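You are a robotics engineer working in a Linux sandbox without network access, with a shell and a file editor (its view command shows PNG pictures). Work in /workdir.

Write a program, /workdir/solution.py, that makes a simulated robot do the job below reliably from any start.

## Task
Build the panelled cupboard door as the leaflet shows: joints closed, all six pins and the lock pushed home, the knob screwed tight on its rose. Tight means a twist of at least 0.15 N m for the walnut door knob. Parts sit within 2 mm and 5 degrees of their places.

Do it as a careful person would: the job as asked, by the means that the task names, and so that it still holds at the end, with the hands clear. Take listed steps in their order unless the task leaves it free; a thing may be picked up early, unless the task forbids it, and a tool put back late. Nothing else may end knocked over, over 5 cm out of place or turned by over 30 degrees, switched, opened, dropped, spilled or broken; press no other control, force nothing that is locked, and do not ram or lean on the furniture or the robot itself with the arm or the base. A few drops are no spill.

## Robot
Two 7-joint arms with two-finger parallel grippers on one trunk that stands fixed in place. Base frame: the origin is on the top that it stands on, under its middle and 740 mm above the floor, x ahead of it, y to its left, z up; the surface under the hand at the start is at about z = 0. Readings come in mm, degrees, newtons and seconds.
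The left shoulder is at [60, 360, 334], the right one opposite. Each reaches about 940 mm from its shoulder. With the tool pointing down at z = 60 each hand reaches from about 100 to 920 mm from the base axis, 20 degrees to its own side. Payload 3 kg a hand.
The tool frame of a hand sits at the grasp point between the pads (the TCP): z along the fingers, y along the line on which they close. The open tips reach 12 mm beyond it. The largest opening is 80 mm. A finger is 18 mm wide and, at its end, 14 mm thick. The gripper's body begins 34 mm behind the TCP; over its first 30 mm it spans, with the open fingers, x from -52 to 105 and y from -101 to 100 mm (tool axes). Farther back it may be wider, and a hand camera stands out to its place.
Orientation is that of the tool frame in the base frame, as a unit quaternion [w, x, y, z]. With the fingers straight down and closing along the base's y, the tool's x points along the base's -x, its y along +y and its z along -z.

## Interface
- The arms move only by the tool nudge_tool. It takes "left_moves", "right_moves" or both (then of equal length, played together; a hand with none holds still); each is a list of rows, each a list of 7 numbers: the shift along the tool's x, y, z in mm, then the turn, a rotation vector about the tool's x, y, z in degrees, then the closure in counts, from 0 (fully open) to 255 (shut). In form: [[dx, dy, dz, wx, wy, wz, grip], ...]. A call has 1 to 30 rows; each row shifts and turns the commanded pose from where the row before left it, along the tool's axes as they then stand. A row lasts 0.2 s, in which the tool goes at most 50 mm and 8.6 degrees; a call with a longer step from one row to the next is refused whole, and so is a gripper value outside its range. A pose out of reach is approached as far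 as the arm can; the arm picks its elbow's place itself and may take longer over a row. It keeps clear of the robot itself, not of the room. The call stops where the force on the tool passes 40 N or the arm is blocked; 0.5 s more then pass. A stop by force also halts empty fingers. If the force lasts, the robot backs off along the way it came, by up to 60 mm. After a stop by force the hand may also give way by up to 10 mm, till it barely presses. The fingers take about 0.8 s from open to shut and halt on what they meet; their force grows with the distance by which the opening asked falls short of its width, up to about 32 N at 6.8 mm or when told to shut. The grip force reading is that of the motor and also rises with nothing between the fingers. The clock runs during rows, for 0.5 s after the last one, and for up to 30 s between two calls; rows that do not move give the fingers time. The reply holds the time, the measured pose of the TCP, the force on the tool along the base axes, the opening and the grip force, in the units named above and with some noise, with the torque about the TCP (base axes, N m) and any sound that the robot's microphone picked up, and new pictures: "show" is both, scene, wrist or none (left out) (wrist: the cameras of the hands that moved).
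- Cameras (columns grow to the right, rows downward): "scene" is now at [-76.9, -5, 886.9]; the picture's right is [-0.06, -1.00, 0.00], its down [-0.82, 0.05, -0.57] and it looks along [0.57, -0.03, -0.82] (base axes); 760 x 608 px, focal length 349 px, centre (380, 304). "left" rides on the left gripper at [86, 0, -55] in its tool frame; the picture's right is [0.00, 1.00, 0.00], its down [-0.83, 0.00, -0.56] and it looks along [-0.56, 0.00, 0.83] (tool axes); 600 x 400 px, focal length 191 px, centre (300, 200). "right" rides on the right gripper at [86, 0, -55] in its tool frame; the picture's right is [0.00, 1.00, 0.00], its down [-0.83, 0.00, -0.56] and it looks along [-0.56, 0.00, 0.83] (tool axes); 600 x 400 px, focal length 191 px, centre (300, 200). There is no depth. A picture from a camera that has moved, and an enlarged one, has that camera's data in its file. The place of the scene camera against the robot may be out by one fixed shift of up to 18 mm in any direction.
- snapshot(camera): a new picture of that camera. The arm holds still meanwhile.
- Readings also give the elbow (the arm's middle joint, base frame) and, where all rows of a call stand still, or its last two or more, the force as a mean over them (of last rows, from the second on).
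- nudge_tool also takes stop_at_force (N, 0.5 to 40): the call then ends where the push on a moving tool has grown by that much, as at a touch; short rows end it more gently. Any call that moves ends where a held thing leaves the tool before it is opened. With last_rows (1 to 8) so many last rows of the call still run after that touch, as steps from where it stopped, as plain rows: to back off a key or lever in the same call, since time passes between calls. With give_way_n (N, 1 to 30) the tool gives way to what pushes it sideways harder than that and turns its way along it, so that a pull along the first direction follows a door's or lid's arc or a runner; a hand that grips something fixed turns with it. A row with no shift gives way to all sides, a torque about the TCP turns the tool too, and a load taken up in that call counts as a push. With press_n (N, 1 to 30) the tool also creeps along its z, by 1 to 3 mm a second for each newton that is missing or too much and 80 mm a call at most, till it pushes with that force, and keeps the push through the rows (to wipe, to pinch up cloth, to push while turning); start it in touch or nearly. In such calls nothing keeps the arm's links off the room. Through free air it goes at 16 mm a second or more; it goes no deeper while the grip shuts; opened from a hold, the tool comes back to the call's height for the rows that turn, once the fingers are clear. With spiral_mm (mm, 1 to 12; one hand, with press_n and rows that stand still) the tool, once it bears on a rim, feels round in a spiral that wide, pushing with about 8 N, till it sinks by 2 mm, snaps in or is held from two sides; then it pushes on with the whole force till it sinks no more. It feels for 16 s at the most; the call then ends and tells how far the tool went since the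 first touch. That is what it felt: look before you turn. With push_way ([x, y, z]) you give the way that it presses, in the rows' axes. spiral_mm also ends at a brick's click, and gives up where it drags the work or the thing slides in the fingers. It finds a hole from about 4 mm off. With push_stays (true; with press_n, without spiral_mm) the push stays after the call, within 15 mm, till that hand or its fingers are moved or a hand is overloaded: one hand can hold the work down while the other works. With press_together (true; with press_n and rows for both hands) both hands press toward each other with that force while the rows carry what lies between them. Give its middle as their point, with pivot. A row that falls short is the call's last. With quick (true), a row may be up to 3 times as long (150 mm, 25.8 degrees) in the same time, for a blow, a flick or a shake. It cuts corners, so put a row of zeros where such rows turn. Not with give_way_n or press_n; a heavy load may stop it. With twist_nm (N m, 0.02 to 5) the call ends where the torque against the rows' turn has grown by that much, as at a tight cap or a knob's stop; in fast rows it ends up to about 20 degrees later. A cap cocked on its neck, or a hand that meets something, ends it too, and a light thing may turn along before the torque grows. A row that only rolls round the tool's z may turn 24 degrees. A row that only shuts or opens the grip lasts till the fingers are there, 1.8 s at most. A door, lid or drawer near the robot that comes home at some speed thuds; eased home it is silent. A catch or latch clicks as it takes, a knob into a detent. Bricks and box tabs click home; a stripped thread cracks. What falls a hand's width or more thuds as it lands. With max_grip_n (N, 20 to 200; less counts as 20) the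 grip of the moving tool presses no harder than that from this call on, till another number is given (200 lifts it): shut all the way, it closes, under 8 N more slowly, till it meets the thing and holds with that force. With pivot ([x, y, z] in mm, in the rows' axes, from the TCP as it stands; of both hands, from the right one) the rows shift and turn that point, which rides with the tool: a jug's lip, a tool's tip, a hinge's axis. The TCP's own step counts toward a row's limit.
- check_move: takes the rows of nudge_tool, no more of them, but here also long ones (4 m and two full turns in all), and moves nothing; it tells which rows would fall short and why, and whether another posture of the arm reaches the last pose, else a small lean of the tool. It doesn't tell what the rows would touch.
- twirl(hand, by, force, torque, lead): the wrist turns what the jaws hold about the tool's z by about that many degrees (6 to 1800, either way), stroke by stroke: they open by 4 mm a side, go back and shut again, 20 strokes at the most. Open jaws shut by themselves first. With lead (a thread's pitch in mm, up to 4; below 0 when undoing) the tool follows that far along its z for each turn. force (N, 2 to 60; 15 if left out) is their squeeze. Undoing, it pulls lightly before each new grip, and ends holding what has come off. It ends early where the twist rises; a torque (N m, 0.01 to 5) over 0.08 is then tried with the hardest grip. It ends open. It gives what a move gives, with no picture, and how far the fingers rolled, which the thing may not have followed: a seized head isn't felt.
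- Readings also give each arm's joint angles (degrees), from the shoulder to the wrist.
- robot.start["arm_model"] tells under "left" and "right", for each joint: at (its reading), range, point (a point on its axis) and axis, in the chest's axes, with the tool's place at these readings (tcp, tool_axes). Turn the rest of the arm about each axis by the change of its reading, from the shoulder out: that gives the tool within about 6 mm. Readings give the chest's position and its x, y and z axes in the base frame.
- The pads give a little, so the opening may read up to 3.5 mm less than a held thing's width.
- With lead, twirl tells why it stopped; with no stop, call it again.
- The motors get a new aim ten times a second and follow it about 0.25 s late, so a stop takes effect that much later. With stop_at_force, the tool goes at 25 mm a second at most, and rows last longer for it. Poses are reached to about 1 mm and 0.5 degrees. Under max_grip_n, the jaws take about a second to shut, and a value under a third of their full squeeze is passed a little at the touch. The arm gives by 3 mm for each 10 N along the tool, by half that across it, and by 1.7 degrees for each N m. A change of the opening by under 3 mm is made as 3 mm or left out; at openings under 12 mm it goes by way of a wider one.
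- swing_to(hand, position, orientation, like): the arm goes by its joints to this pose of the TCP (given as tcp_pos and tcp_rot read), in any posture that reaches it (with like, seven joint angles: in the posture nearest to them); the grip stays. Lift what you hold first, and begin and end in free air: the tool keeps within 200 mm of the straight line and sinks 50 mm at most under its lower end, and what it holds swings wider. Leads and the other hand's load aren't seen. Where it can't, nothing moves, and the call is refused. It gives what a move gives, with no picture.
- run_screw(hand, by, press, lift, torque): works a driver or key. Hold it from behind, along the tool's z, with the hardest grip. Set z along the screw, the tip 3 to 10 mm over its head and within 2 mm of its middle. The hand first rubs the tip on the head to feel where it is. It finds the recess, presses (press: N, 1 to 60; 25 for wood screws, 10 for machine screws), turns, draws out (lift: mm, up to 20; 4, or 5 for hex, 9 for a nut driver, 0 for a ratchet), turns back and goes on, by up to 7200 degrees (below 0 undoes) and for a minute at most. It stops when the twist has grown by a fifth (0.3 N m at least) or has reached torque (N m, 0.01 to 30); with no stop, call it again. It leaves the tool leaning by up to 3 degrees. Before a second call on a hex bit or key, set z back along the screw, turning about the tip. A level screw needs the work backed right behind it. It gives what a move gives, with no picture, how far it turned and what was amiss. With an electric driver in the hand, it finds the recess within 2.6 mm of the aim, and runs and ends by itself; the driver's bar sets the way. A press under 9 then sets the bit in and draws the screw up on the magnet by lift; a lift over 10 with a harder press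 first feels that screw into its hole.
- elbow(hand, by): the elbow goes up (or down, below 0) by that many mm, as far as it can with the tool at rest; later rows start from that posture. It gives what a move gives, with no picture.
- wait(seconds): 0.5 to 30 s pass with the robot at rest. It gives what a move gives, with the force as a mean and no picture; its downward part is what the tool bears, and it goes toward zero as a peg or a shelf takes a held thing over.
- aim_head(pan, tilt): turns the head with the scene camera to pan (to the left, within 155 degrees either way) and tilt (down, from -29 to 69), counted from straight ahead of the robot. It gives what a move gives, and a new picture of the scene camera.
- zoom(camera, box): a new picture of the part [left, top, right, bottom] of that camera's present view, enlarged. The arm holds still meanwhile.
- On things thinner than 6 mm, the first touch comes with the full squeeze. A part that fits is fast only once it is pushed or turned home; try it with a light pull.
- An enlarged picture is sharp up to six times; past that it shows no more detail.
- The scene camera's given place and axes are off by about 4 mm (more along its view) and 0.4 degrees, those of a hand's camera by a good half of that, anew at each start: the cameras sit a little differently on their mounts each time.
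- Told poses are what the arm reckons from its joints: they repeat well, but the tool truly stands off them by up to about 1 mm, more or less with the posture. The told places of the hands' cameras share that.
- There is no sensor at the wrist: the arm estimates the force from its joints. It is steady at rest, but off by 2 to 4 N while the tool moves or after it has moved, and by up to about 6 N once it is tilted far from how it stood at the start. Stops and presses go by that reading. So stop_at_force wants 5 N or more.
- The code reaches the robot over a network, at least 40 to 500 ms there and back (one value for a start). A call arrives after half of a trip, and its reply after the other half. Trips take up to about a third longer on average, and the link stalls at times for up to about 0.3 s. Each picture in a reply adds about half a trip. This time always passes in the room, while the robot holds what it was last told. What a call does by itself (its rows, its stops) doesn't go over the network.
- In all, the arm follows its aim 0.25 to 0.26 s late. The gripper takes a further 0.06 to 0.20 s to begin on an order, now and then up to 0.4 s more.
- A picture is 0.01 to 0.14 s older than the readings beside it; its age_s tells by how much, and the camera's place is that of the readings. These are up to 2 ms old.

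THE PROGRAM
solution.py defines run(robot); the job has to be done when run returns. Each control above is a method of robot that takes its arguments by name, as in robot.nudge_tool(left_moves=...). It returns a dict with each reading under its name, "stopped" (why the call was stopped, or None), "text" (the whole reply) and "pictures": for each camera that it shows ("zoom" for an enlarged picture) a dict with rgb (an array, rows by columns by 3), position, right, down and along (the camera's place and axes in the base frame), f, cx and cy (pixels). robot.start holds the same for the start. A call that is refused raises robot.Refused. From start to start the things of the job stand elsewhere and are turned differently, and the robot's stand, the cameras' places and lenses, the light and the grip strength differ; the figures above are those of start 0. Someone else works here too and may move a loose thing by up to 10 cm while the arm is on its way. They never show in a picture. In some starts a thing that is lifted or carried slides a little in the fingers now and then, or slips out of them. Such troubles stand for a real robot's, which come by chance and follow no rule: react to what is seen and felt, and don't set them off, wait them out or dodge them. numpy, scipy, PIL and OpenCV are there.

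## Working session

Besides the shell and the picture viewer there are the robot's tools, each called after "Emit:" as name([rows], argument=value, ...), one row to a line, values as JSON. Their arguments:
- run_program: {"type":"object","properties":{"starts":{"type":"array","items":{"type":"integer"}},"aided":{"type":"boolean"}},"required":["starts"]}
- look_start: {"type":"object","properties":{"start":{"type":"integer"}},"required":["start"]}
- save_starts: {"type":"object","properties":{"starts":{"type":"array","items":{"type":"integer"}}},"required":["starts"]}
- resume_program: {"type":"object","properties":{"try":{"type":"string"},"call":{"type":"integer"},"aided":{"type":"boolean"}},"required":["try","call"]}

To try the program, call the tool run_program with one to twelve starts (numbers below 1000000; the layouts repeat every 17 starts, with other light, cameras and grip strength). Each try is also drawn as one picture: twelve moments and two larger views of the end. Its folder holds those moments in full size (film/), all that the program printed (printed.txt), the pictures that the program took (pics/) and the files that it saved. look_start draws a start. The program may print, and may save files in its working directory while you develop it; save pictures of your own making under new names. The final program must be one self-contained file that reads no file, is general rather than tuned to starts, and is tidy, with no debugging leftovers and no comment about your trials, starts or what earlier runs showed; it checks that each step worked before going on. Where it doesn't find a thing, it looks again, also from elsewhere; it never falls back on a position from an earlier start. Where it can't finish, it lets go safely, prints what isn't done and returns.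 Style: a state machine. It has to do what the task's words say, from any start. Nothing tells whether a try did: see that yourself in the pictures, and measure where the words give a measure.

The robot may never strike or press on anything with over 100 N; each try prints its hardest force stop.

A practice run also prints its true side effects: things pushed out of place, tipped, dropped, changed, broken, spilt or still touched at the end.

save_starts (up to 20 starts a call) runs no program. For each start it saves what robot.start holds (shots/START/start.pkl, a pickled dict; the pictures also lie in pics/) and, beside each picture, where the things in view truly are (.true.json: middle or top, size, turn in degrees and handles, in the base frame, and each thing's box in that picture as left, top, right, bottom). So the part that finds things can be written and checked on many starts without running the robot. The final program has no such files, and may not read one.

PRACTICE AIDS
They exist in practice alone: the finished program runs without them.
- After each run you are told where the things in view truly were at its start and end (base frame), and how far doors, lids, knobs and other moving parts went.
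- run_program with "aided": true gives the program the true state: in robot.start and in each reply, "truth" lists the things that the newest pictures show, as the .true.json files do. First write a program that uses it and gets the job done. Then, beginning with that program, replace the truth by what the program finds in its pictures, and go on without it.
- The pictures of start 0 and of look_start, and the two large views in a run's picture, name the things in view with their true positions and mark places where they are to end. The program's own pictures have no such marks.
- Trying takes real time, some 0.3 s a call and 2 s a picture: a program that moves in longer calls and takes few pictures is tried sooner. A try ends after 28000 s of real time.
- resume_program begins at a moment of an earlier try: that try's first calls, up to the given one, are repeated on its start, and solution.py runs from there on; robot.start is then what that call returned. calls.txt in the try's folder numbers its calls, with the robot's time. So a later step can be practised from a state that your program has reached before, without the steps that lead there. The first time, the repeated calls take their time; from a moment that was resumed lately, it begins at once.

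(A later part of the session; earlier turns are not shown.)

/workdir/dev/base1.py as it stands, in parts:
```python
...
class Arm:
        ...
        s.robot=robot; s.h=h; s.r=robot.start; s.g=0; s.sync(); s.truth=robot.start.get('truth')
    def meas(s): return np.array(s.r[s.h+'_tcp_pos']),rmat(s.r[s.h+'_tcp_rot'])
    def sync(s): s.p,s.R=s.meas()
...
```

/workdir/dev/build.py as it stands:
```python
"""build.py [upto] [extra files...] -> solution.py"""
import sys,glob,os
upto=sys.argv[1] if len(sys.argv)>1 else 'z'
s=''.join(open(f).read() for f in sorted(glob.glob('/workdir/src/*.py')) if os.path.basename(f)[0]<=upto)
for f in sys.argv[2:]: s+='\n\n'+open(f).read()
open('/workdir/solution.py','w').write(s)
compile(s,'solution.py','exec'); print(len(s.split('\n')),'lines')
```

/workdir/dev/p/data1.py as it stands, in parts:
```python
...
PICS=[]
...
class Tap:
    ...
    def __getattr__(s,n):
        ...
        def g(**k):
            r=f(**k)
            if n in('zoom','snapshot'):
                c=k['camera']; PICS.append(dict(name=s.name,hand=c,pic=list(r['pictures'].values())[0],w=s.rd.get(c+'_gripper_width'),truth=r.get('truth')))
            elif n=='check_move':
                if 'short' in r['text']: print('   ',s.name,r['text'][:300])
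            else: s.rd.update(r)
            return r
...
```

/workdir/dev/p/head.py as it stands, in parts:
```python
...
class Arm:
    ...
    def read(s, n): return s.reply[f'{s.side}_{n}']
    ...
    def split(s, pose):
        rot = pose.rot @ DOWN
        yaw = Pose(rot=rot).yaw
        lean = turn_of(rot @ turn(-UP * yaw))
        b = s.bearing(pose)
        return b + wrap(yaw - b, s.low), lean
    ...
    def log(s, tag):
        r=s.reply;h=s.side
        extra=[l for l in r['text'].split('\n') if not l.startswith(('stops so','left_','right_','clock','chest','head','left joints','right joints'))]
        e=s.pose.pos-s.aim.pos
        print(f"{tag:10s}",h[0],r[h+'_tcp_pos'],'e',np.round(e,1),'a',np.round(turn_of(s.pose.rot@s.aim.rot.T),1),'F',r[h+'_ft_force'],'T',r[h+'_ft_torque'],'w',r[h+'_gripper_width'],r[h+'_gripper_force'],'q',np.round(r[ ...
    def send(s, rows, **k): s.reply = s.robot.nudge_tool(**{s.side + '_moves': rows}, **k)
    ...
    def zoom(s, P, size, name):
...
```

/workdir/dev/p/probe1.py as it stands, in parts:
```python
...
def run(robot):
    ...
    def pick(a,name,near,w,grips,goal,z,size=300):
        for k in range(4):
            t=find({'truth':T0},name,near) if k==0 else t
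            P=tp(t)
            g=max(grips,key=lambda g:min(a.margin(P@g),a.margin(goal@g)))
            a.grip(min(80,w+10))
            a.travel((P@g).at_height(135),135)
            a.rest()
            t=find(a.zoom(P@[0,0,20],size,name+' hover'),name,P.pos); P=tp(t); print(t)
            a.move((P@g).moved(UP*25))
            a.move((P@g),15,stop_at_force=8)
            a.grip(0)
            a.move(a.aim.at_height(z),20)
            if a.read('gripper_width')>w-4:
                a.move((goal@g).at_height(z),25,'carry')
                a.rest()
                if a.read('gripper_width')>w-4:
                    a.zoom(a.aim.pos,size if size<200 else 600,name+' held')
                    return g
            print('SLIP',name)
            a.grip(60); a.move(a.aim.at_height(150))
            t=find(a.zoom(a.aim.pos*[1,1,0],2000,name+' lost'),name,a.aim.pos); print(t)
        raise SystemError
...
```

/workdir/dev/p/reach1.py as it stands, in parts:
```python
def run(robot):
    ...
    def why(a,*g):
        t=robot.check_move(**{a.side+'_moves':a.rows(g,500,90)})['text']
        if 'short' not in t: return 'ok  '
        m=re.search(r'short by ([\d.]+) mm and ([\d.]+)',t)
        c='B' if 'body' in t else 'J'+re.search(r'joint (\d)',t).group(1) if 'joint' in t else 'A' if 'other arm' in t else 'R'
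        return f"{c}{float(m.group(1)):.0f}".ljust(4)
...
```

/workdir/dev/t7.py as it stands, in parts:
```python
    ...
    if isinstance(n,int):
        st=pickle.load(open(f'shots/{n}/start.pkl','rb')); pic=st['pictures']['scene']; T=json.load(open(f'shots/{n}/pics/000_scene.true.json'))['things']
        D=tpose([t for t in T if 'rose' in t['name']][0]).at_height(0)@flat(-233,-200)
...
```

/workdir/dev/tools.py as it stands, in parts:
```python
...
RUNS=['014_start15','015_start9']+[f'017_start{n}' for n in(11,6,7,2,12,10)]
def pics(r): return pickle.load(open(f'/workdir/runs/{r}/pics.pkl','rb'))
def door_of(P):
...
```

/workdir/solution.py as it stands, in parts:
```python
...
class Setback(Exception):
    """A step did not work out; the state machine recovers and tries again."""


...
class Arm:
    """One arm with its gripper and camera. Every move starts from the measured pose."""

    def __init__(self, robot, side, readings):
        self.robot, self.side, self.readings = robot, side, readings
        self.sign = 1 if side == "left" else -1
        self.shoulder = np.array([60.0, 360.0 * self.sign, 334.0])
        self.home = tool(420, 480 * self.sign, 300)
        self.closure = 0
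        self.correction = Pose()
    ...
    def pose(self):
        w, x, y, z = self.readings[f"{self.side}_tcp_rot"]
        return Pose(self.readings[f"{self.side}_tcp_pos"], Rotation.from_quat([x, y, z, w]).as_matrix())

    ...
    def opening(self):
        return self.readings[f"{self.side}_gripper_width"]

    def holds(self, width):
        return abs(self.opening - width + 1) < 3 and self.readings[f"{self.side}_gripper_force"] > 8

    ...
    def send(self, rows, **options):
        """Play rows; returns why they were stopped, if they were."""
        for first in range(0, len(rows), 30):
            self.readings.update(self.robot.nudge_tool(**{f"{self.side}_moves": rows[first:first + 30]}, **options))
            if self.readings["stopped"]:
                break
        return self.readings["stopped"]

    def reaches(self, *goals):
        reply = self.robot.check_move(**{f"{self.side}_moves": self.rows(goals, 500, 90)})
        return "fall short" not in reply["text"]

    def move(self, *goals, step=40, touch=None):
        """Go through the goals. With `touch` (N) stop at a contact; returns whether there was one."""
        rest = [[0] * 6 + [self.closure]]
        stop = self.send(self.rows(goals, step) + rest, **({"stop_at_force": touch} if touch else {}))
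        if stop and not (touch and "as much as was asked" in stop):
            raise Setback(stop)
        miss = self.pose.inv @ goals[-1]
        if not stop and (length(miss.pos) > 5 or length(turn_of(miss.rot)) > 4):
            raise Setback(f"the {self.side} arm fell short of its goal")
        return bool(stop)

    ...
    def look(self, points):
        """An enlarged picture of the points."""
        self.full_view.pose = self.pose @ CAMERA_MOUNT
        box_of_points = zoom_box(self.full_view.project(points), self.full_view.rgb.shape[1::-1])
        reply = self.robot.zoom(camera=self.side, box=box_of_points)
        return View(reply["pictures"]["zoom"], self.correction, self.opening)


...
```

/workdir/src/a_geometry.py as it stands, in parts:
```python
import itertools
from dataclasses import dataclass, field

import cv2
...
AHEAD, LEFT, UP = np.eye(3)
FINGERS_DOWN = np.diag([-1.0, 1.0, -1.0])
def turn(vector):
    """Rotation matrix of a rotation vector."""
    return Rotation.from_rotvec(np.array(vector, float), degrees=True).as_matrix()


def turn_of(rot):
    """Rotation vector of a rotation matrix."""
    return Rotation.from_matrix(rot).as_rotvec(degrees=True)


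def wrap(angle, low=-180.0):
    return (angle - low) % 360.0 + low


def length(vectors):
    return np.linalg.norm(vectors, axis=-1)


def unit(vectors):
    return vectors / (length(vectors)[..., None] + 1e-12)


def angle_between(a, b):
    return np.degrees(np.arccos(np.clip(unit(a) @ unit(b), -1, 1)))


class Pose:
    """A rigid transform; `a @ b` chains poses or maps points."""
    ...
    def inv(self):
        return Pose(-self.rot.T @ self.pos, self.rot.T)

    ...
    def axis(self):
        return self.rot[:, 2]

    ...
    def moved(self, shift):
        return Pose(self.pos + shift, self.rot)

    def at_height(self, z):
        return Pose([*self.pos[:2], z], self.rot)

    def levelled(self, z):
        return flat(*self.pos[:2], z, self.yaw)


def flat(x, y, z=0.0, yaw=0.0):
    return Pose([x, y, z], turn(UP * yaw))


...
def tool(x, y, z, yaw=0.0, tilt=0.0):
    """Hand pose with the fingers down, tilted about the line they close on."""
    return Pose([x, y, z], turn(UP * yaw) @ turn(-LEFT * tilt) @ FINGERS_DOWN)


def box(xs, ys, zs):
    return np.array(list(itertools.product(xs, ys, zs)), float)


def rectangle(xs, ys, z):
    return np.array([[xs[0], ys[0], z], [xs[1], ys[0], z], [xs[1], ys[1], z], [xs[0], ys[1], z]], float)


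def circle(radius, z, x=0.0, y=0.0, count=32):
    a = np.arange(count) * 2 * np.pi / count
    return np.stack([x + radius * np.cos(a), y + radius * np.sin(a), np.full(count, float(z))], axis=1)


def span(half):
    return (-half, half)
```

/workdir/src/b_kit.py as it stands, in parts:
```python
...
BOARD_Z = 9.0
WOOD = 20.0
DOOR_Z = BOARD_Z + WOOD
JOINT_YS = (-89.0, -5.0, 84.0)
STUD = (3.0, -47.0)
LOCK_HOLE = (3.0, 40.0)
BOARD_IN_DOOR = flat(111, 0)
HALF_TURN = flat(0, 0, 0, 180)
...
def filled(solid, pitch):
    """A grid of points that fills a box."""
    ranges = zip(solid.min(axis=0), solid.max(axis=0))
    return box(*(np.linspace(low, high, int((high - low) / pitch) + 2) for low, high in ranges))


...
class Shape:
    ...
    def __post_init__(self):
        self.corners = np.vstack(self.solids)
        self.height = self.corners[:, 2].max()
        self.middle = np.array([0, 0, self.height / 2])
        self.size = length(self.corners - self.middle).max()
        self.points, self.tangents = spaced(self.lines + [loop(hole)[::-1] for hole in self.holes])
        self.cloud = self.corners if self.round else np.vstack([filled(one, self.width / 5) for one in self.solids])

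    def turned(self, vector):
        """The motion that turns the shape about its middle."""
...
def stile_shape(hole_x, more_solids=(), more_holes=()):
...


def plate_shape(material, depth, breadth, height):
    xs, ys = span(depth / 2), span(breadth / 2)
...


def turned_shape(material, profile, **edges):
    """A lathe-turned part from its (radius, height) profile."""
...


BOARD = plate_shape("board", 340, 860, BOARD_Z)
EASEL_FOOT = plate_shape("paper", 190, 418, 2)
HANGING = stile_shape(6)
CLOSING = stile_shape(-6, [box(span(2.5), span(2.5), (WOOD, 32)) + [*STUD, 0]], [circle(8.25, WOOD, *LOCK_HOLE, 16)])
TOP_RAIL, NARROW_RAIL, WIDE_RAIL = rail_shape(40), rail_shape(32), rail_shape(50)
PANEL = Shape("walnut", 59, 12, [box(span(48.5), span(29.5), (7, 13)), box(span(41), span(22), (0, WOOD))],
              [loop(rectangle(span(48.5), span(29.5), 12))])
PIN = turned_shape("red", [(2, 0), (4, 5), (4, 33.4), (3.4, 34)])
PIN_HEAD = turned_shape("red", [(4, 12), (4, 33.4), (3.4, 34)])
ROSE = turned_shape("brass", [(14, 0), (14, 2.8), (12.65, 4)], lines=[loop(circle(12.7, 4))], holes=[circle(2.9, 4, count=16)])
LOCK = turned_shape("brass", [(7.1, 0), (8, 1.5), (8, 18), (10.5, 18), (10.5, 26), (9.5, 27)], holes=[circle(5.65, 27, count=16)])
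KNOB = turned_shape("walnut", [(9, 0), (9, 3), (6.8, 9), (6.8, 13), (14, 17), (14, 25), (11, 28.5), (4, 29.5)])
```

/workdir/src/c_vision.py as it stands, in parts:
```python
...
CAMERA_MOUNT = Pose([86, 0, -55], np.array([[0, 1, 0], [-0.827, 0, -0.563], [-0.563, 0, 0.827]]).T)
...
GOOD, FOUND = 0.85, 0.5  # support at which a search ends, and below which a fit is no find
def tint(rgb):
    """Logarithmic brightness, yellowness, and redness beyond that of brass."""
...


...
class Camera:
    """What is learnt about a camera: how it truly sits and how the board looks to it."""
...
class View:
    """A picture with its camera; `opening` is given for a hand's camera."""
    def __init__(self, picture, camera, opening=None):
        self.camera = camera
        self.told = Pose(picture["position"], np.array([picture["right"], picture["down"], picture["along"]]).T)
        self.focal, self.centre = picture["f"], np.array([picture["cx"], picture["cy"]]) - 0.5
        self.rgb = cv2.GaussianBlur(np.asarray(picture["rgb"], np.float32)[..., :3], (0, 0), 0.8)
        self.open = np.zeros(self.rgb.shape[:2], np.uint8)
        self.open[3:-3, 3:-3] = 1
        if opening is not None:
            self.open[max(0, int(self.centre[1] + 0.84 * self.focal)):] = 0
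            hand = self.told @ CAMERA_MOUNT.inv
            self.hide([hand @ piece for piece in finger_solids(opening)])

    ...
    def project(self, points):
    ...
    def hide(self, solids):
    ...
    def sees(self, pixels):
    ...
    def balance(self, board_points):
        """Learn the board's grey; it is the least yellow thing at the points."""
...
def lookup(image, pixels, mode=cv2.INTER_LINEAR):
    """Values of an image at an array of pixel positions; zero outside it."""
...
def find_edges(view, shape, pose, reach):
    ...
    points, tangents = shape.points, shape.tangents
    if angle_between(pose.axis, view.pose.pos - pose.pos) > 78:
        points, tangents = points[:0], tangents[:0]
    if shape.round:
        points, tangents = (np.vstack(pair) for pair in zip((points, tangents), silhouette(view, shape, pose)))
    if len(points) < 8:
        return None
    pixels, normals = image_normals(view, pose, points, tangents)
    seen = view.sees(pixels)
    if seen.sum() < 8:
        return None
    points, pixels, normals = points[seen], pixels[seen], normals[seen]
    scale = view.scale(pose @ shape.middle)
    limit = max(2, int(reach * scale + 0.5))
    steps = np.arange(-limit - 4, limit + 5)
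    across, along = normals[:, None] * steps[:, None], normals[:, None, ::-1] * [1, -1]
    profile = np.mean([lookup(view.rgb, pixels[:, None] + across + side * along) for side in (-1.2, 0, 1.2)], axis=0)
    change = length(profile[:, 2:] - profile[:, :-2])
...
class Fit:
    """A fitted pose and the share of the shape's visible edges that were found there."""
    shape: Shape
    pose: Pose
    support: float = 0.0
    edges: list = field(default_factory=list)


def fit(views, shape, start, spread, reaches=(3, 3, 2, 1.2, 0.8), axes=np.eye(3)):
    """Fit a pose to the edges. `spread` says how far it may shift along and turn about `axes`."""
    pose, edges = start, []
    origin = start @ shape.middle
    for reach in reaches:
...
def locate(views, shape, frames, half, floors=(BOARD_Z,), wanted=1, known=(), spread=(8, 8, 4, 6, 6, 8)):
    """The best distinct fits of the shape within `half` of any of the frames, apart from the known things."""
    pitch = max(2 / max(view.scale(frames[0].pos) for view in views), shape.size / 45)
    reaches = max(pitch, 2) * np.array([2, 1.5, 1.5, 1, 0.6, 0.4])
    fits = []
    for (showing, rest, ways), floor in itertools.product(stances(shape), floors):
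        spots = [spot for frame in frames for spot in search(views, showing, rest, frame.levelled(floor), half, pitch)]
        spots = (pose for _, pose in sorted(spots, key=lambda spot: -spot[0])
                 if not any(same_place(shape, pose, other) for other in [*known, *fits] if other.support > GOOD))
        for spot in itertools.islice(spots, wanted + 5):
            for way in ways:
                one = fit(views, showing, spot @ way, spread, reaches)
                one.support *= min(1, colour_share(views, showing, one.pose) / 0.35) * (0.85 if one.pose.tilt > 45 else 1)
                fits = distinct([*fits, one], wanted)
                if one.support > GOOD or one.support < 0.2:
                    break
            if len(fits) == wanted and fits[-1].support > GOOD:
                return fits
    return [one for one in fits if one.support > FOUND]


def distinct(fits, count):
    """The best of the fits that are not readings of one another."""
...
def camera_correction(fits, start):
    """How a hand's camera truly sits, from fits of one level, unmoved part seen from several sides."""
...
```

```bash
cd /workdir && python3 - <<'E'
import re
s=open('src/b_kit.py').read()
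s=s.replace('''        self.cloud = self.corners if self.round else np.vstack([filled(one, self.width / 5) for one in self.solids])
''','''        self.cloud = self.corners if self.round else np.vstack([filled(one, self.width / 5) for one in self.solids])
        self.bulk = np.vstack([self.cloud, self.points])
''')
s=s.replace('''HANGING = stile_shape(6)''','''FENCE = plate_shape("oak", 43, 242, 15)
RACK = plate_shape("oak", 68, 110, 15)
PEG = turned_shape("oak", [(7, 0), (7, 14)])
HANGING = stile_shape(6)''')
s+='''
FIXTURES = [(FENCE, flat(-11.5, 0, BOARD_Z)), (RACK, flat(144, 222, BOARD_Z)), (PEG, flat(233, 200, BOARD_Z))]
STORED_AT = {PIN: 12.0, ROSE: 19.0}  # heights in the rack and on the peg
GRIP_HEIGHT = {PANEL: 16.0, PIN: 34.0, ROSE: 10.0, LOCK: 31.7, KNOB: 26.0}


@dataclass(eq=False)
class Place:
    """Where a part belongs, in the door's frame, and how far it has got."""
    name: str
    shape: Shape
    home: Pose
    start: Pose  # where it is set down or has entered its hole
    room: list  # boxes that must be empty for the part and the fingers
    groove: int = 0  # the side, along y, of a rail's only groove
    at: Pose = None
    tight: bool = False
    done: bool = False

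    @property
    def goals(self):
        """The poses at the start that look alike."""
        step = {CLOSING: 360, PIN: 30, ROSE: 30, KNOB: 30}.get(self.shape, 180)
        return [self.start @ flat(0, 0, 0, yaw) for yaw in range(0, 360, step)]


def slid_in(name, shape, x, y, start_x, finger_xs, groove=0):
    reach, side = shape.corners[:, :2].max(axis=0) + 6
    fingers = 62 if shape is CLOSING else side + 18
    room = [box((x, start_x + reach), (y - side, y + side), (0, 60)), box(finger_xs, (y - fingers, y + fingers), (0, 60))]
    return Place(name, shape, flat(x, y, BOARD_Z), flat(start_x, y, BOARD_Z), room, groove)


def put_on(name, shape, x, y, z, rim):
    return Place(name, shape, flat(x, y, z), flat(x, y, rim - 4), [box(span(30), span(30), (DOOR_Z, 70)) + [x, y, 0]])


def leaflet():
    """The places in the leaflet's order; the hanging stile comes ready in its fence."""
    stud, lock_hole = np.add(STUD, (124, 0)), np.add(LOCK_HOLE, (124, 0))
    hanging = flat(0, 0, BOARD_Z)
    return [Place("hanging stile", HANGING, hanging, hanging, [], at=hanging, done=True),
            slid_in("narrow rail", NARROW_RAIL, 62, JOINT_YS[1], 100, (45, 135)),
            slid_in("top rail", TOP_RAIL, 62, JOINT_YS[0], 100, (45, 135), groove=1),
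            slid_in("wide rail", WIDE_RAIL, 62, JOINT_YS[2], 100, (45, 135), groove=-1),
            slid_in("upper panel", PANEL, 62, -45, 184, (130, 225)),
            slid_in("lower panel", PANEL, 62, 35, 184, (130, 225)),
            slid_in("closing stile", CLOSING, 124, 0, 156, (124, 208)),
            *(put_on(f"pin {number}", PIN, x, y, 12, DOOR_Z)
              for number, (x, y) in enumerate(itertools.product((6, 118), JOINT_YS), 1)),
            put_on("rose", ROSE, *stud, DOOR_Z, 41),
            put_on("lock", LOCK, *lock_hole, 11, DOOR_Z),
            put_on("knob", KNOB, *stud, 33, 41)]
'''
open('src/b_kit.py','w').write(s)

s=open('src/c_vision.py').read()
s=s.replace('''        self.open = np.zeros(self.rgb.shape[:2], np.uint8)
''','''        self.floor = -np.inf  # what lies lower is sunk in something
        self.open = np.zeros(self.rgb.shape[:2], np.uint8)
''')
s=s.replace('''    seen = view.sees(pixels)
    if seen.sum() < 8:''','''    seen = view.sees(pixels) & ((pose @ points)[:, 2] > view.floor)
    if seen.sum() < 8:''')
s=s.replace('''    edges: list = field(default_factory=list)

''','''    edges: list = field(default_factory=list)

    @property
    def evidence(self):
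        return self.support ** 2 * sum(len(found.points) for found in self.edges)

''',1)
s=s.replace('''                fits = distinct([*fits, one], wanted)
''','''                one.shape = shape
                fits = distinct([*fits, one], wanted)
''')
s+='''

def stripes(view, rail):
    """How unevenly the rail's side that faces the camera is lit from top to bottom; a groove shows so."""
    side = np.sign((rail.pose.inv @ view.pose.pos)[1])
    heights = np.linspace(3.5, 16.5, 27)
    face = box(np.linspace(-35, 35, 36), [side * rail.shape.width / 2], heights).reshape(36, 27, 3)
    profile = np.median(tint(lookup(view.rgb, view.project(rail.pose @ face)))[..., 0], axis=0)
    return np.std(profile - np.polyval(np.polyfit(heights, profile, 1), heights))


def slot_yaw(views, pose):
    """The direction of the dark key slot in an upright lock."""
    angles, radii = np.radians(np.arange(180)), np.r_[-3:-1:5j, 1:3:5j]
    face = np.dstack([np.outer(np.cos(angles), radii), np.outer(np.sin(angles), radii), np.full((180, 10), LOCK.height)])
    light = sum(tint(lookup(view.rgb, view.project(pose @ face)))[..., 0].mean(axis=1) for view in views)
    return pose.yaw + np.degrees(np.angle(-light @ np.exp(2j * angles))) / 2
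'''
open('src/c_vision.py','w').write(s)
s=open('src/a_geometry.py').read()
s=s.replace("from dataclasses import dataclass, field\n","from collections import Counter\nfrom dataclasses import dataclass, field\nfrom enum import Enum, auto\n")
s+='''

def gap(points, pose, boxes):
    """The least distance from the points to boxes that lie in the pose's frame; negative inside."""
    local = pose.inv @ points
    return min(np.maximum(one.min(axis=0) - local, local - one.max(axis=0)).max(axis=1).min(initial=np.inf) for one in boxes)


def grown(points, margin):
    return np.vstack([points + shift for shift in rectangle(span(margin), span(margin), 0)])
'''
open('src/a_geometry.py','w').write(s)
E
cat > src/d_arm.py <<'E'


# ---------------------------------------------------------------------------
# The arms
# ---------------------------------------------------------------------------

FULL_OPENING = 80.0
TIP = 12.2
PAD = 9.0  # half the width of a finger
UPPER_ARM, FOREARM = 327.0, 393.0
TOUCH_N, FIRM_N = 6.0, 18.0


class Setback(Exception):
    """A step did not work out; the state machine recovers and tries again."""


def hand_boxes(opening):
    """The bulk of a hand in the tool frame: the pads first, then the fingers, body, camera and wrist."""
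    half = opening / 2
    return [box(span(PAD), span(half + 14), (-9, TIP)), box(span(10.5), span(half + 24), (-21, -9)),
            box(span(11), span(half + 31), (-34, -21)), box(span(32), span(102), (-110, -34)),
            box((-52, 108), span(55), (-90, -45)), box(span(60), span(60), (-300, -90))]


def zoom_box(view, points):
    """The box of the picture's proportions that holds the points."""
    pixels, size = view.project(points), np.array(view.rgb.shape[1::-1])
    low, high = np.clip(pixels.min(axis=0), 0, size), np.clip(pixels.max(axis=0), 0, size)
    extent = size * max(*(high - low) / size, 1 / 6)
    corner = np.clip((low + high - extent) / 2, 0, size - extent)
    return [int(value) for value in (*corner, *(corner + extent))]


def heading(hand):
    return Pose(rot=hand.rot @ FINGERS_DOWN).yaw


class Arm:
    """One arm with its gripper and camera. Every move starts from the measured pose."""

    def __init__(self, robot, side, readings):
        self.robot, self.side, self.readings = robot, side, readings
        self.sign = 1 if side == "left" else -1
        self.shoulder = np.array([60.0, 360.0 * self.sign, 334.0])
        self.home = tool(420, 480 * self.sign, 300)
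        self.closure = 0
        self.camera = Camera()
        self.full_view = View(robot.start["pictures"][side], Camera())

    @property
    def pose(self):
        w, x, y, z = self.readings[f"{self.side}_tcp_rot"]
        return Pose(self.readings[f"{self.side}_tcp_pos"], Rotation.from_quat([x, y, z, w]).as_matrix())

    @property
    def opening(self):
        return self.readings[f"{self.side}_gripper_width"]

    def holds(self, shape):
        return abs(self.opening - shape.width + 1) < 3 and self.readings[f"{self.side}_gripper_force"] > 8

    def easy_heading(self, point):
        """The hand's heading above a point with the wrist in the middle of its range."""
        x, y, _ = point - self.shoulder
        return np.degrees(np.arctan2(y, x)) - 45 * self.sign

    def roll(self, pose):
        """How far the wrist is turned from the middle of its range; near the ends its joint tells which."""
        roll = wrap(heading(pose) - self.easy_heading(pose.pos))
        now = self.sign * (self.readings[f"{self.side}_joint angles"][6] + 45)
        return now + wrap(roll - now) if abs(roll) > 160 else roll

    def wrist(self, pose):
        behind = pose.pos - 207 * pose.axis
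        inward = (self.shoulder - behind) * [1, 1, 0]
        return behind + 88 * unit(inward - inward @ pose.axis * pose.axis)

    def forearm(self, pose):
        """Points from the wrist to the raised elbow."""
        wrist = self.wrist(pose)
        line, stretch = unit(self.shoulder - wrist), length(self.shoulder - wrist)
        along = (FOREARM ** 2 - UPPER_ARM ** 2 + stretch ** 2) / (2 * stretch)
        return np.linspace(wrist, wrist + along * line + max(0, FOREARM ** 2 - along ** 2) ** 0.5 * unit(UP - line[2] * line), 6)

    def strain(self, pose):
        """Zero for an easy pose, infinite for one out of reach."""
        stretch, roll = length(self.wrist(pose) - self.shoulder), abs(self.roll(pose))
        if not 238 < stretch < 712 or roll > 158:
            return np.inf
        return max(0, stretch - 660, 290 - stretch) / 50 + max(0, roll - 120) / 40

    def path(self, start, goal, step, turn_step):
        """Poses on a line or, if the way is long, an arc round the shoulder. The hand turns the way it has room for."""
        ends = np.array([complex(*(pose.pos - self.shoulder)[:2]) for pose in (start, goal)])
        yaws = np.array([self.easy_heading(pose.pos) + self.roll(pose) for pose in (start, goal)])
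        if abs(wrap(yaws[1] - yaws[0])) < 5 and abs(ends[1] - ends[0]) < 30:
            yaws[1] = yaws[0] + wrap(yaws[1] - yaws[0])
        leans = [turn_of(pose.rot @ FINGERS_DOWN @ turn(-UP * yaw)) for pose, yaw in zip((start, goal), yaws)]
        far = np.hypot(abs(np.log(ends[1] / ends[0])) * abs(ends).max(), goal.pos[2] - start.pos[2])
        count = int(np.ceil(max(far / step, (abs(yaws[1] - yaws[0]) + length(leans[1] - leans[0])) / turn_step, 1)))
        spots = np.linspace(start.pos, goal.pos, count + 1)
        if abs(ends[1] - ends[0]) > 100:
            arc = np.exp(np.linspace(*np.log(ends), count + 1))
            spots[:, :2] = self.shoulder[:2] + np.c_[arc.real, arc.imag]
        turns = zip(np.linspace(*leans, count + 1), np.linspace(*yaws, count + 1))
        return [Pose(spot, turn(lean) @ turn(UP * yaw) @ FINGERS_DOWN) for spot, (lean, yaw) in zip(spots, turns)][1:]

    def rows(self, goals, step, turn_step, pause):
        """Rows through the goals, with `pause` still rows at each so that no corner is cut."""
        poses = [self.pose]
        for goal in goals:
            poses += self.path(poses[-1], goal, step, turn_step) + [goal] * pause
        changes = (a.inv @ b for a, b in zip(poses[:-1], poses[1:]))
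        return [[*change.pos.tolist(), *turn_of(change.rot).tolist(), self.closure] for change in changes]

    def send(self, rows, **options):
        """Play rows; returns why they were stopped, if they were."""
        for first in range(0, len(rows), 30):
            self.readings.update(self.robot.nudge_tool(**{f"{self.side}_moves": rows[first:first + 30]}, **options))
            if self.readings["stopped"]:
                break
        return self.readings["stopped"]

    def reaches(self, *goals):
        try:
            return "fall short" not in self.robot.check_move(**{f"{self.side}_moves": self.rows(goals, 160, 60, 0)})["text"]
        except self.robot.Refused:
            return False

    def move(self, *goals, step=40, touch=None):
        """Go through the goals. With `touch` (N) stop at a contact; returns whether there was one."""
        stop = self.send(self.rows(goals, step, 8, 1), **({"stop_at_force": touch} if touch else {}))
        if stop and not (touch and "as much as was asked" in stop):
            raise Setback(stop)
        miss = self.pose.inv @ goals[-1]
        if not stop and (length(miss.pos) > 5 or length(turn_of(miss.rot)) > 4):
            raise Setback(f"the {self.side} arm fell short of its goal")
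        return bool(stop)

    def feel(self, goal, way, touch=TOUCH_N, beyond=5.0):
        """Go along `way` to a touch near the goal, slowly at the last; returns how far short of it that came."""
        far = (goal.pos - self.pose.pos) @ way > 9
        if not (far and self.move(goal.moved(-6 * way), step=5, touch=touch)):
            self.move(goal.moved(beyond * way), step=1.5, touch=touch)
        return (goal.pos - self.pose.pos) @ way

    def grip(self, opening):
        closure = int(np.clip(round(255 * (1 - opening / FULL_OPENING)), 0, 255))
        if closure != self.closure or abs(self.opening - opening) > 2:
            self.closure = closure
            self.send([[0] * 6 + [closure]])

    def raise_elbow(self):
        if self.readings[f"{self.side}_elbow"][2] < self.forearm(self.pose)[-1, 2] - 12:
            self.readings.update(self.robot.elbow(hand=self.side, by=200))

    def would_show(self, pose, points):
        """Whether the camera would have the points in sight, in front of the fingers."""
        self.full_view.told = pose @ CAMERA_MOUNT
        pixels, fingers = self.full_view.project(points), self.full_view.project(pose @ [PAD, 0, TIP])
        return np.all((pixels > 10) & (pixels < [2 * fingers[0] - 10, fingers[1]]))

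    def look(self, points):
        """An enlarged picture of the points."""
        self.full_view.told = self.pose @ CAMERA_MOUNT
        reply = self.robot.zoom(camera=self.side, box=zoom_box(self.full_view, points))
        return View(reply["pictures"]["zoom"], self.camera, self.opening)
E
cat > src/e_bench.py <<'E'


# ---------------------------------------------------------------------------
# The bench: what is where, how it can be taken and where there is room
# ---------------------------------------------------------------------------

SAFE_Z = 54.0  # above everything that stands on the board
PLAY = 7.0  # the jaws open this much wider than a part
EASEL = Pose([110, 0, 0], turn(LEFT * -30)) @ box([0], np.linspace(-225, 225, 31), np.linspace(0, 315, 22))


def jaws_level(shape, pose):
    """The pose into which level jaws turn a part that they close on."""
    if pose.tilt < (45 if shape.round else 3):
        rot = turn(UP * pose.yaw)
    else:
        along, across = pose.rot.T[[2, 1] if shape.round else [1, 0] if shape is CLOSING else [0, 1]]
        level = unit(np.cross(UP, along))
        level = level if level @ across > 0 else -level
        rot = turn(unit(np.cross(across, level)) * angle_between(across, level)) @ pose.rot
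    return Pose(pose @ shape.middle - rot @ shape.middle, rot)


def grips(shape):
    """Hand poses in a part's frame, each with what speaks against it."""
    height = GRIP_HEIGHT.get(shape, 15.0)
    if shape.round:
        return [(0, tool(0, 0, height, yaw)) for yaw in range(0, 360, 15 if shape is LOCK else 30)]
    across = flat(0, 0, 0, 90 if shape is CLOSING else 0)
    return [(abs(offset) / 30 + abs(tilt) / 15, across @ tool(offset, 0, height, yaw, tilt))
            for offset in (0, 17, -17, 28, -28) for yaw in (0, 180) for tilt in (0, 20, -20)]


class Bench:
    """The door's frame, the easel, the places of the parts and the parts that still lie about."""

    def __init__(self):
        self.door = None
        self.easel = np.zeros((0, 3))
        self.places = leaflet()
        self.loose = []
        self.refuted = []

    @property
    def board(self):
        return self.door @ BOARD_IN_DOOR

    def place_of(self, shape):
        return next(place for place in self.places if place.shape is shape)

    def built(self):
        return [Fit(place.shape, self.door @ place.at, 1.0) for place in self.places if place.at]

    def obstacles(self, but=None):
        if not self.door:
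            return self.easel
        things = [Fit(shape, self.door @ pose) for shape, pose in FIXTURES] + self.built() + self.loose
        return np.vstack([self.easel] + [thing.pose @ thing.shape.bulk for thing in things if thing is not but])

    def on_board(self, points, margin=0.0):
        return np.all(np.abs(self.board.inv @ points)[:, :2] < BOARD.corners[:, :2].max(axis=0) + margin, axis=1)

    def headroom(self, points):
        """How high the lowest of the points is above the board or the table."""
        return np.min(points[:, 2] - BOARD_Z * self.on_board(points, 12))

    def clearance(self, arm, hand, boxes, obstacles):
        forearm = length(self.easel[:, None] - arm.forearm(hand)).min(initial=np.inf) - 85
        return min(gap(obstacles[length(obstacles - hand.pos) < 330], hand, boxes), forearm)

    def grasps(self, thing):
        """Cost, hand pose and grip of each way to take a thing with the fingertips clear of the ground."""
        pose, boxes = jaws_level(thing.shape, thing.pose), hand_boxes(thing.shape.width + PLAY)
        for cost, grip in grips(thing.shape):
            hand = pose @ grip
            hand = hand.moved(UP * max(0, 0.8 - self.headroom(hand @ boxes[0])))
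            if hand.axis[2] < -0.5 and self.headroom(hand @ np.vstack(boxes[1:])) > 2:
                yield cost, hand, pose.inv @ hand

    def blockers(self, place, but):
        return [thing for thing in self.loose
                if thing is not but and gap(thing.pose @ thing.shape.bulk, self.door, place.room) < 0]

    def spots(self, thing):
        """Poses on the board, in the door's frame, that leave room all round and to work in; nearest first."""
        shape, now = thing.shape, self.door.inv @ thing.pose
        obstacles, rooms = self.obstacles(thing), [one for place in self.places if not place.done for one in place.room]
        poses = [flat(x, y, BOARD_Z, yaw) for x in range(-20, 261, 20) for y in range(-400, 401, 25)
                 for yaw in ((0,) if shape.round else (0, 90))]
        for pose in sorted(poses, key=lambda pose: length(pose.pos - now.pos) + 0.5 * length(pose.pos - BOARD_IN_DOOR.pos)):
            if (length(pose.pos - now.pos) > 40 and self.on_board(self.door @ pose @ shape.corners, -8).all()
                    and gap(pose @ shape.bulk, Pose(), rooms) > 12 and gap(obstacles, self.door @ pose, [shape.corners]) > 26):
                yield pose

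    def shoves(self, thing):
        """Short shifts over the board that bring a thing no nearer to any other."""
        obstacles, outline = self.obstacles(thing), [thing.shape.corners]
        least = min(gap(obstacles, thing.pose, outline) - 1, 4)
        for far, yaw in itertools.product((15, 30, 45, 60), range(0, 360, 45)):
            shift = turn(UP * (thing.pose.yaw + yaw)) @ AHEAD * far
            if (self.on_board(grown(thing.pose.pos[None] + shift, 20)).all()
                    and all(gap(obstacles, thing.pose.moved(share * shift), outline) > least for share in (0.25, 0.5, 0.75, 1))):
                yield shift

    def take_stock(self, views):
        """Find the parts that are not yet built in."""
        zones = [self.board @ flat(x, y) for x in span(125) for y in (-375, -125, 125, 375)]
        self.loose = []
        for shape, wanted in Counter(place.shape for place in self.places if not place.at).items():
            known = self.built() + self.loose + [thing for thing in self.refuted if thing.shape is shape]
            self.loose += locate(views, shape, zones, 130, (STORED_AT.get(shape, BOARD_Z),), wanted, known)
E
cat > src/f_job.py <<'E'


# ---------------------------------------------------------------------------
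# The state machine
# ---------------------------------------------------------------------------

MAX_SETBACKS, MAX_STEPS = 10, 90  # for each place
BOARD_SPREAD = (30, 30, 20, 0.5, 0.5, 8)
WIDE_REACHES = (6, 5, 4, 3, 2, 1.2, 0.8)
POKES = np.vstack([np.zeros(3), circle(1.1, 0, count=6), circle(2.2, 0, count=12)])
KNOB_TWIST, KNOB_LEAD = 0.25, 0.8


class State(Enum):
    FIND_BOARD = auto()
    CALIBRATE = auto()
    SURVEY = auto()
    CHOOSE = auto()
    LOOK_AROUND = auto()
    MAKE_ROOM = auto()
    EXAMINE = auto()
    GRASP = auto()
    CARRY = auto()
    SET_DOWN = auto()
    INSPECT = auto()
    GUIDE = auto()
    PUSH = auto()
    PRESS = auto()
    SCREW = auto()
    SQUARE_UP = auto()
    RECOVER = auto()
    FINISH = auto()
    END = auto()


@dataclass
class Errand:
    """A loose thing that is to be brought to one of some poses in the door's frame."""
    thing: Fit
    goals: list
    place: Place = None  # none if it is only put aside or back
    grip: Pose = None  # the hand in the thing's frame, while it is held
    returning: bool = False


@dataclass
class Course:
    """Hand poses for an arm to go through, and what they are to bring about."""
    cost: float
    hands: list
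    grip: Pose = None
    goal: Pose = None
    arm: Arm = None


class Builder:
    """Each state is a method that does one step, checks it and returns the next state."""

    def __init__(self, robot):
        readings = dict(robot.start)
        self.robot, self.bench, self.scene = robot, Bench(), Camera()
        self.arms = [Arm(robot, side, readings) for side in ("left", "right")]
        self.arm = self.arms[0]
        self.calibrated = False
        self.overview = self.place = self.errand = self.course = self.trouble = None

    def run(self):
        state, steps, setbacks = State.FIND_BOARD, Counter(), Counter()
        while state is not State.END:
            steps[self.place] += 1
            if state is not State.RECOVER and (steps[self.place] > MAX_STEPS or setbacks[self.place] > MAX_SETBACKS):
                state = State.FINISH if not self.holding() else State.RECOVER
            try:
                state = getattr(self, state.name.lower())()
            except (Setback, self.robot.Refused) as trouble:
                setbacks[self.place] += 1
                self.trouble = trouble
                state = State.END if setbacks[self.place] > MAX_SETBACKS + 3 else State.RECOVER
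        missing = [place.name for place in self.bench.places if not place.done]
        print(f"Not done: {', '.join(missing)} (last trouble: {self.trouble})." if missing else "The door is built.")

    # -- Moving and looking ---------------------------------------------------

    def holding(self):
        return bool(self.errand and self.errand.grip and self.arm.holds(self.errand.thing.shape))

    def travel(self, goal):
        """Go to the goal, or above it if it is low, by the lowest clear way; returns whether there is one."""
        arm, obstacles, boxes = self.arm, self.bench.obstacles(), hand_boxes(self.arm.opening)
        if self.holding():
            boxes.append(self.errand.grip.inv @ self.errand.thing.shape.corners)

        def above(pose, floor):
            return pose.moved(UP * max(0, floor - (pose @ np.vstack(boxes))[:, 2].min()))

        start, goal = arm.pose, above(goal, SAFE_Z)
        for extra in (0, 18, 45, 90, 160, 240):
            ends = [above(pose, SAFE_Z + extra) for pose in (start, goal)]
            way = [end for end, pose in zip(ends, (start, goal)) if length(end.pos - pose.pos) > 1] + [goal]
            if all(self.bench.clearance(arm, pose, boxes, obstacles) > 5 for pose in arm.path(*ends, 30, 15)) and arm.reaches(*way):
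                arm.move(*way, step=20 if self.holding() else 40)
                return True
        return False

    def go_above(self, goal):
        if not self.travel(goal):
            raise Setback(f"no clear way for the {self.arm.side} arm")

    def go_home(self):
        if length(self.arm.pose.pos - self.arm.home.pos) > 10:
            self.go_above(self.arm.home)
            self.arm.raise_elbow()

    def use(self, arm):
        """Only one arm is out at a time."""
        if arm is not self.arm:
            self.go_home()
            self.arm = arm

    def best(self, courses, opening, but=None, arms=None):
        """The easiest of the courses that an arm can run with clear fingers, if there is one."""
        obstacles, boxes, rated = self.bench.obstacles(but), hand_boxes(opening), []
        for arm, course in itertools.product(arms or self.arms, courses):
            rolls = [arm.roll(hand) for hand in (arm.pose, *course.hands)]
            cost = course.cost + sum(map(arm.strain, course.hands)) + np.abs(np.diff(rolls)).sum() / 240 + 0.3 * (arm is not self.arm)
            if cost < np.inf:
                room = min(self.bench.clearance(arm, hand, boxes, obstacles) for hand in course.hands)
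                if room > 1.5:
                    rated.append(Course(cost + max(0, 7 - room) / 3, course.hands, course.grip, course.goal, arm))
        for course in sorted(rated, key=lambda course: course.cost)[:12]:
            if course.arm.reaches(*(pose for hand in course.hands for pose in (hand.moved(UP * 50), hand, hand.moved(UP * 50)))):
                return course
        return None

    def approach(self, hands, opening, arms=None):
        """Bring a hand above the easiest of some poses and return that pose."""
        course = self.best([Course(0, [hand.moved(UP * 35)]) for hand in hands], opening, arms=arms)
        if not course:
            raise Setback("a pose is out of reach")
        self.use(course.arm)
        hand = course.hands[0].moved(-UP * 35)
        self.go_above(hand)
        self.arm.grip(opening)
        return hand

    def descend(self, hand):
        level = hand.at_height((hand.pos[2] + self.arm.pose.pos[2]) / 2)
        if self.arm.move(level, hand, step=5, touch=TOUCH_N + 2) and self.arm.pose.pos[2] > hand.pos[2] + 2.5:
            raise Setback("the fingers met something on their way down")

    def observe(self, wish, shown, framed):
        """A picture of the `framed` points from about the wished hand pose, with the `shown` ones in sight."""
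        arm, eye, options = self.arm, wish @ CAMERA_MOUNT.pos, []
        shifts = np.vstack([np.outer((0, 30, 60, 110), UP), circle(40, 0, count=8), circle(80, 40, count=8)])
        for shift, yaw, tilt in itertools.product(shifts, range(-150, 181, 30), (0, 20, -20)):
            rot = tool(0, 0, 0, heading(wish) + yaw, tilt).rot
            hand = Pose(eye + shift - rot @ CAMERA_MOUNT.pos, rot)
            options.append((length(shift) / 40 + abs(yaw) / 60 + abs(tilt) / 15 + arm.strain(hand), hand))
        usable = (hand for cost, hand in sorted(options, key=lambda option: option[0]) if cost < np.inf and arm.would_show(hand, shown))
        if not any(self.travel(hand) for hand in itertools.islice(usable, 15)):
            raise Setback("no place to look from")
        return arm.look(framed)

    def tiles(self, board):
        """The two halves of the board, enlarged by the scene camera."""
        boxes = (zoom_box(self.overview, board @ rectangle(span(255), (-20 * side, 520 * side), 10)) for side in (1, -1))
        return [View(self.robot.zoom(camera="scene", box=one)["pictures"]["zoom"], self.scene) for one in boxes]

    def align(self, view, shape):
        """Take the door's frame from one of its stiles in a hand's picture."""
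        stile = self.bench.place_of(shape)
        for thing in self.bench.built():
            if thing.shape.round:
                view.hide([thing.pose @ solid for solid in thing.shape.solids])
        expected = self.bench.door @ stile.at
        seen = fit([view], shape, expected, (4, 4, 1.5, 0.5, 0.5, 2), WIDE_REACHES)
        if seen.support < 0.6:
            seen = max([seen, *locate([view], shape, [expected], 30)], key=lambda one: one.support)
        if seen.support < FOUND or abs(wrap(seen.pose.yaw - expected.yaw)) > 20:
            raise Setback(f"the {stile.name} is not where it was")
        self.bench.door = seen.pose.levelled(seen.pose.pos[2]) @ stile.at.inv

    def stile_under(self, place):
        return CLOSING if place.shape.round and place.home.pos[0] > 62 else HANGING

    # -- Finding things -------------------------------------------------------

    def find_board(self):
        """Find the board, which way round it lies, and the easel."""
        bench = self.bench
        for arm in self.arms:
            self.use(arm)
        self.go_home()
        for gaze in (None, (0, 55), (25, 50), (-25, 50)):
            if gaze:
                self.robot.aim_head(pan=gaze[0], tilt=gaze[1])
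            self.overview = View(self.robot.snapshot(camera="scene")["pictures"]["scene"], self.scene)
            boards = locate([self.overview], BOARD, [flat(500, 0)], 400, (0,), spread=BOARD_SPREAD)
            if boards:
                break
        else:
            raise Setback("the kit board is not in sight")
        tiles = self.tiles(boards[0].pose)
        board = fit(tiles, BOARD, boards[0].pose, BOARD_SPREAD, WIDE_REACHES[:5]).pose
        tiles[0].balance(board @ BOARD.cloud)
        self.register(board, board.levelled(0))
        doors = [board.levelled(0) @ way @ BOARD_IN_DOOR.inv for way in (Pose(), HALF_TURN)]
        bench.door = max(doors, key=lambda door: sum(fit(tiles, shape, door @ pose, (2,) * 6).support for shape, pose in FIXTURES[:2]))
        feet = locate([self.overview], EASEL_FOOT, [bench.door @ flat(-250, 0)], 250, (0,), spread=(30, 30, 1, 0.5, 0.5, 8))
        easels = [foot.pose if abs(wrap(foot.pose.yaw - bench.door.yaw)) < 90 else foot.pose @ HALF_TURN for foot in feet]
        # If the easel cannot be made out, all the room behind the board is left to it.
        bench.easel = np.vstack([pose @ EASEL for pose in easels or [bench.door @ flat(-185, y) for y in span(120)]])
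        return State.SURVEY if self.calibrated else State.CALIBRATE

    def register(self, seen, true):
        """Correct the scene camera so that it sees the board where it truly is."""
        self.scene.correction = self.overview.told.inv @ true @ seen.inv @ self.overview.pose

    def calibrate(self):
        """Learn how each hand's camera sits by looking at the hanging stile from four sides."""
        bench, board = self.bench, self.bench.board
        for arm in self.arms:
            self.use(arm)
            stile, fits = bench.door @ flat(0, 0, BOARD_Z), []
            for roll, height in ((135, 170), (45, 110), (-45, 170), (-135, 110)):
                spot = stile @ [40, 0, height - BOARD_Z]
                view = self.observe(tool(*spot, arm.easy_heading(spot) + roll * arm.sign),
                                    stile.pos[None], stile @ grown(HANGING.corners, 20 if fits else 50))
                if not fits:
                    view.balance(stile @ box(range(30, 110, 10), range(-100, 101, 10), [0]))
                fits += [one for one in locate([view], HANGING, [stile], 45) if abs(wrap(one.pose.yaw - stile.yaw)) < 20]
                stile = fits[-1].pose.levelled(BOARD_Z) if fits else stile
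            if len(fits) < 3:
                raise Setback(f"the {arm.side} camera did not make out the hanging stile")
            for _ in range(2):
                arm.camera.correction, stile = camera_correction(fits, stile)
                fits = [fit([one.edges[0].view], HANGING, stile, (2, 2, 2, 1, 1, 1)) for one in fits]
            bench.door = stile.at_height(0)
        self.register(board, bench.board)
        self.calibrated = True
        return State.FIND_BOARD

    def survey(self):
        """With the arms out of the way, see where the loose parts are."""
        self.go_home()
        tiles = self.tiles(self.bench.board)
        self.bench.take_stock(tiles)
        return State.CHOOSE

    def look_around(self):
        """The scene camera has missed a part: search the board and its surroundings with the hands' cameras."""
        bench, shape = self.bench, self.place.shape
        last = self.errand.thing.pose if self.errand else bench.board
        zones = [bench.board @ flat(x, y) for x in (-150, 0, 150) for y in (-400, -200, 0, 200, 400)]
        for zone in sorted(zones, key=lambda zone: length(zone.pos - last.pos)):
            arm = min(self.arms, key=lambda arm: abs(length(zone.pos - arm.shoulder) - 560) + 100 * (arm is not self.arm))
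            self.use(arm)
            area = zone @ grown(np.zeros((1, 3)), 90 + shape.size)
            view = self.observe(tool(*zone.pos[:2], 200, arm.easy_heading(zone.pos)), zone @ grown(np.zeros((1, 3)), 60), area)
            things = locate([view], shape, [zone], 110, (BOARD_Z, DOOR_Z), known=bench.built() + bench.refuted)
            if things:
                bench.loose += things
                return State.CHOOSE
        bench.refuted = []
        raise Setback(f"the {self.place.name} is nowhere to be seen")

    # -- Bringing a part to its place -----------------------------------------

    def plan(self, thing, goals, arms=None):
        """The best way to take a thing and bring it to one of the goals (or just to take it)."""
        courses = []
        for cost, hand, grip in self.bench.grasps(thing):
            courses += [Course(cost + 0.5 * thing.shape.round * abs((goal @ grip).rot[1, 0]),
                               [hand, (self.bench.door @ goal @ grip).moved(UP * 4)], grip, goal) for goal in goals]
            courses += [] if goals else [Course(cost, [hand], grip)]
        return self.best(courses, thing.shape.width + PLAY, thing, arms)

    def choose(self):
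        """Decide what the leaflet's next place needs."""
        bench = self.bench
        self.place = place = next((place for place in bench.places if not place.done), None)
        if not place:
            return State.SQUARE_UP
        if place.at:
            return State.INSPECT
        things = [thing for thing in bench.loose if thing.shape is place.shape]
        if not things:
            return State.LOOK_AROUND
        for thing in things:
            self.course = None if bench.blockers(place, thing) else self.plan(thing, place.goals)
            if self.course:
                self.errand = Errand(thing, place.goals, place)
                return State.EXAMINE
        self.errand = Errand((bench.blockers(place, things[0]) or things)[0], [])
        return State.MAKE_ROOM

    def make_room(self):
        """Put a thing aside that is in the way or lies awkwardly; if no finger fits beside it, shove it first."""
        bench, thing = self.bench, self.errand.thing
        if self.plan(thing, []):
            for spot in itertools.islice(bench.spots(thing), 0, 120, 4):
                goals = [spot @ flat(0, 0, 0, yaw) for yaw in range(0, 360, 30 if thing.shape.round else 180)]
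                self.course = self.plan(thing, goals)
                if self.course:
                    self.errand = Errand(thing, goals)
                    return State.EXAMINE
        for shift in [] if thing.shape.round else bench.shoves(thing):
            bench.loose.remove(thing)
            course = self.plan(Fit(thing.shape, thing.pose.moved(shift * (1 - 6 / length(shift)))), [])
            bench.loose.append(thing)
            if course:
                return self.shove(thing, shift)
        raise Setback("a part lies where it cannot be taken")

    def shove(self, thing, shift):
        """Draw a flat part along the board under the closed fingertips."""
        top = thing.pose @ [0, 0, WOOD] + UP * TIP
        hand = self.approach([tool(*top, thing.pose.yaw + yaw) for yaw in range(0, 360, 90)], 0)
        if abs(self.arm.feel(hand, -UP)) > 4:
            raise Setback("the part to be shoved is not under the fingers")
        self.arm.send(self.arm.rows([self.arm.pose.moved(shift)], 3, 8, 1), press_n=8)
        return State.SURVEY

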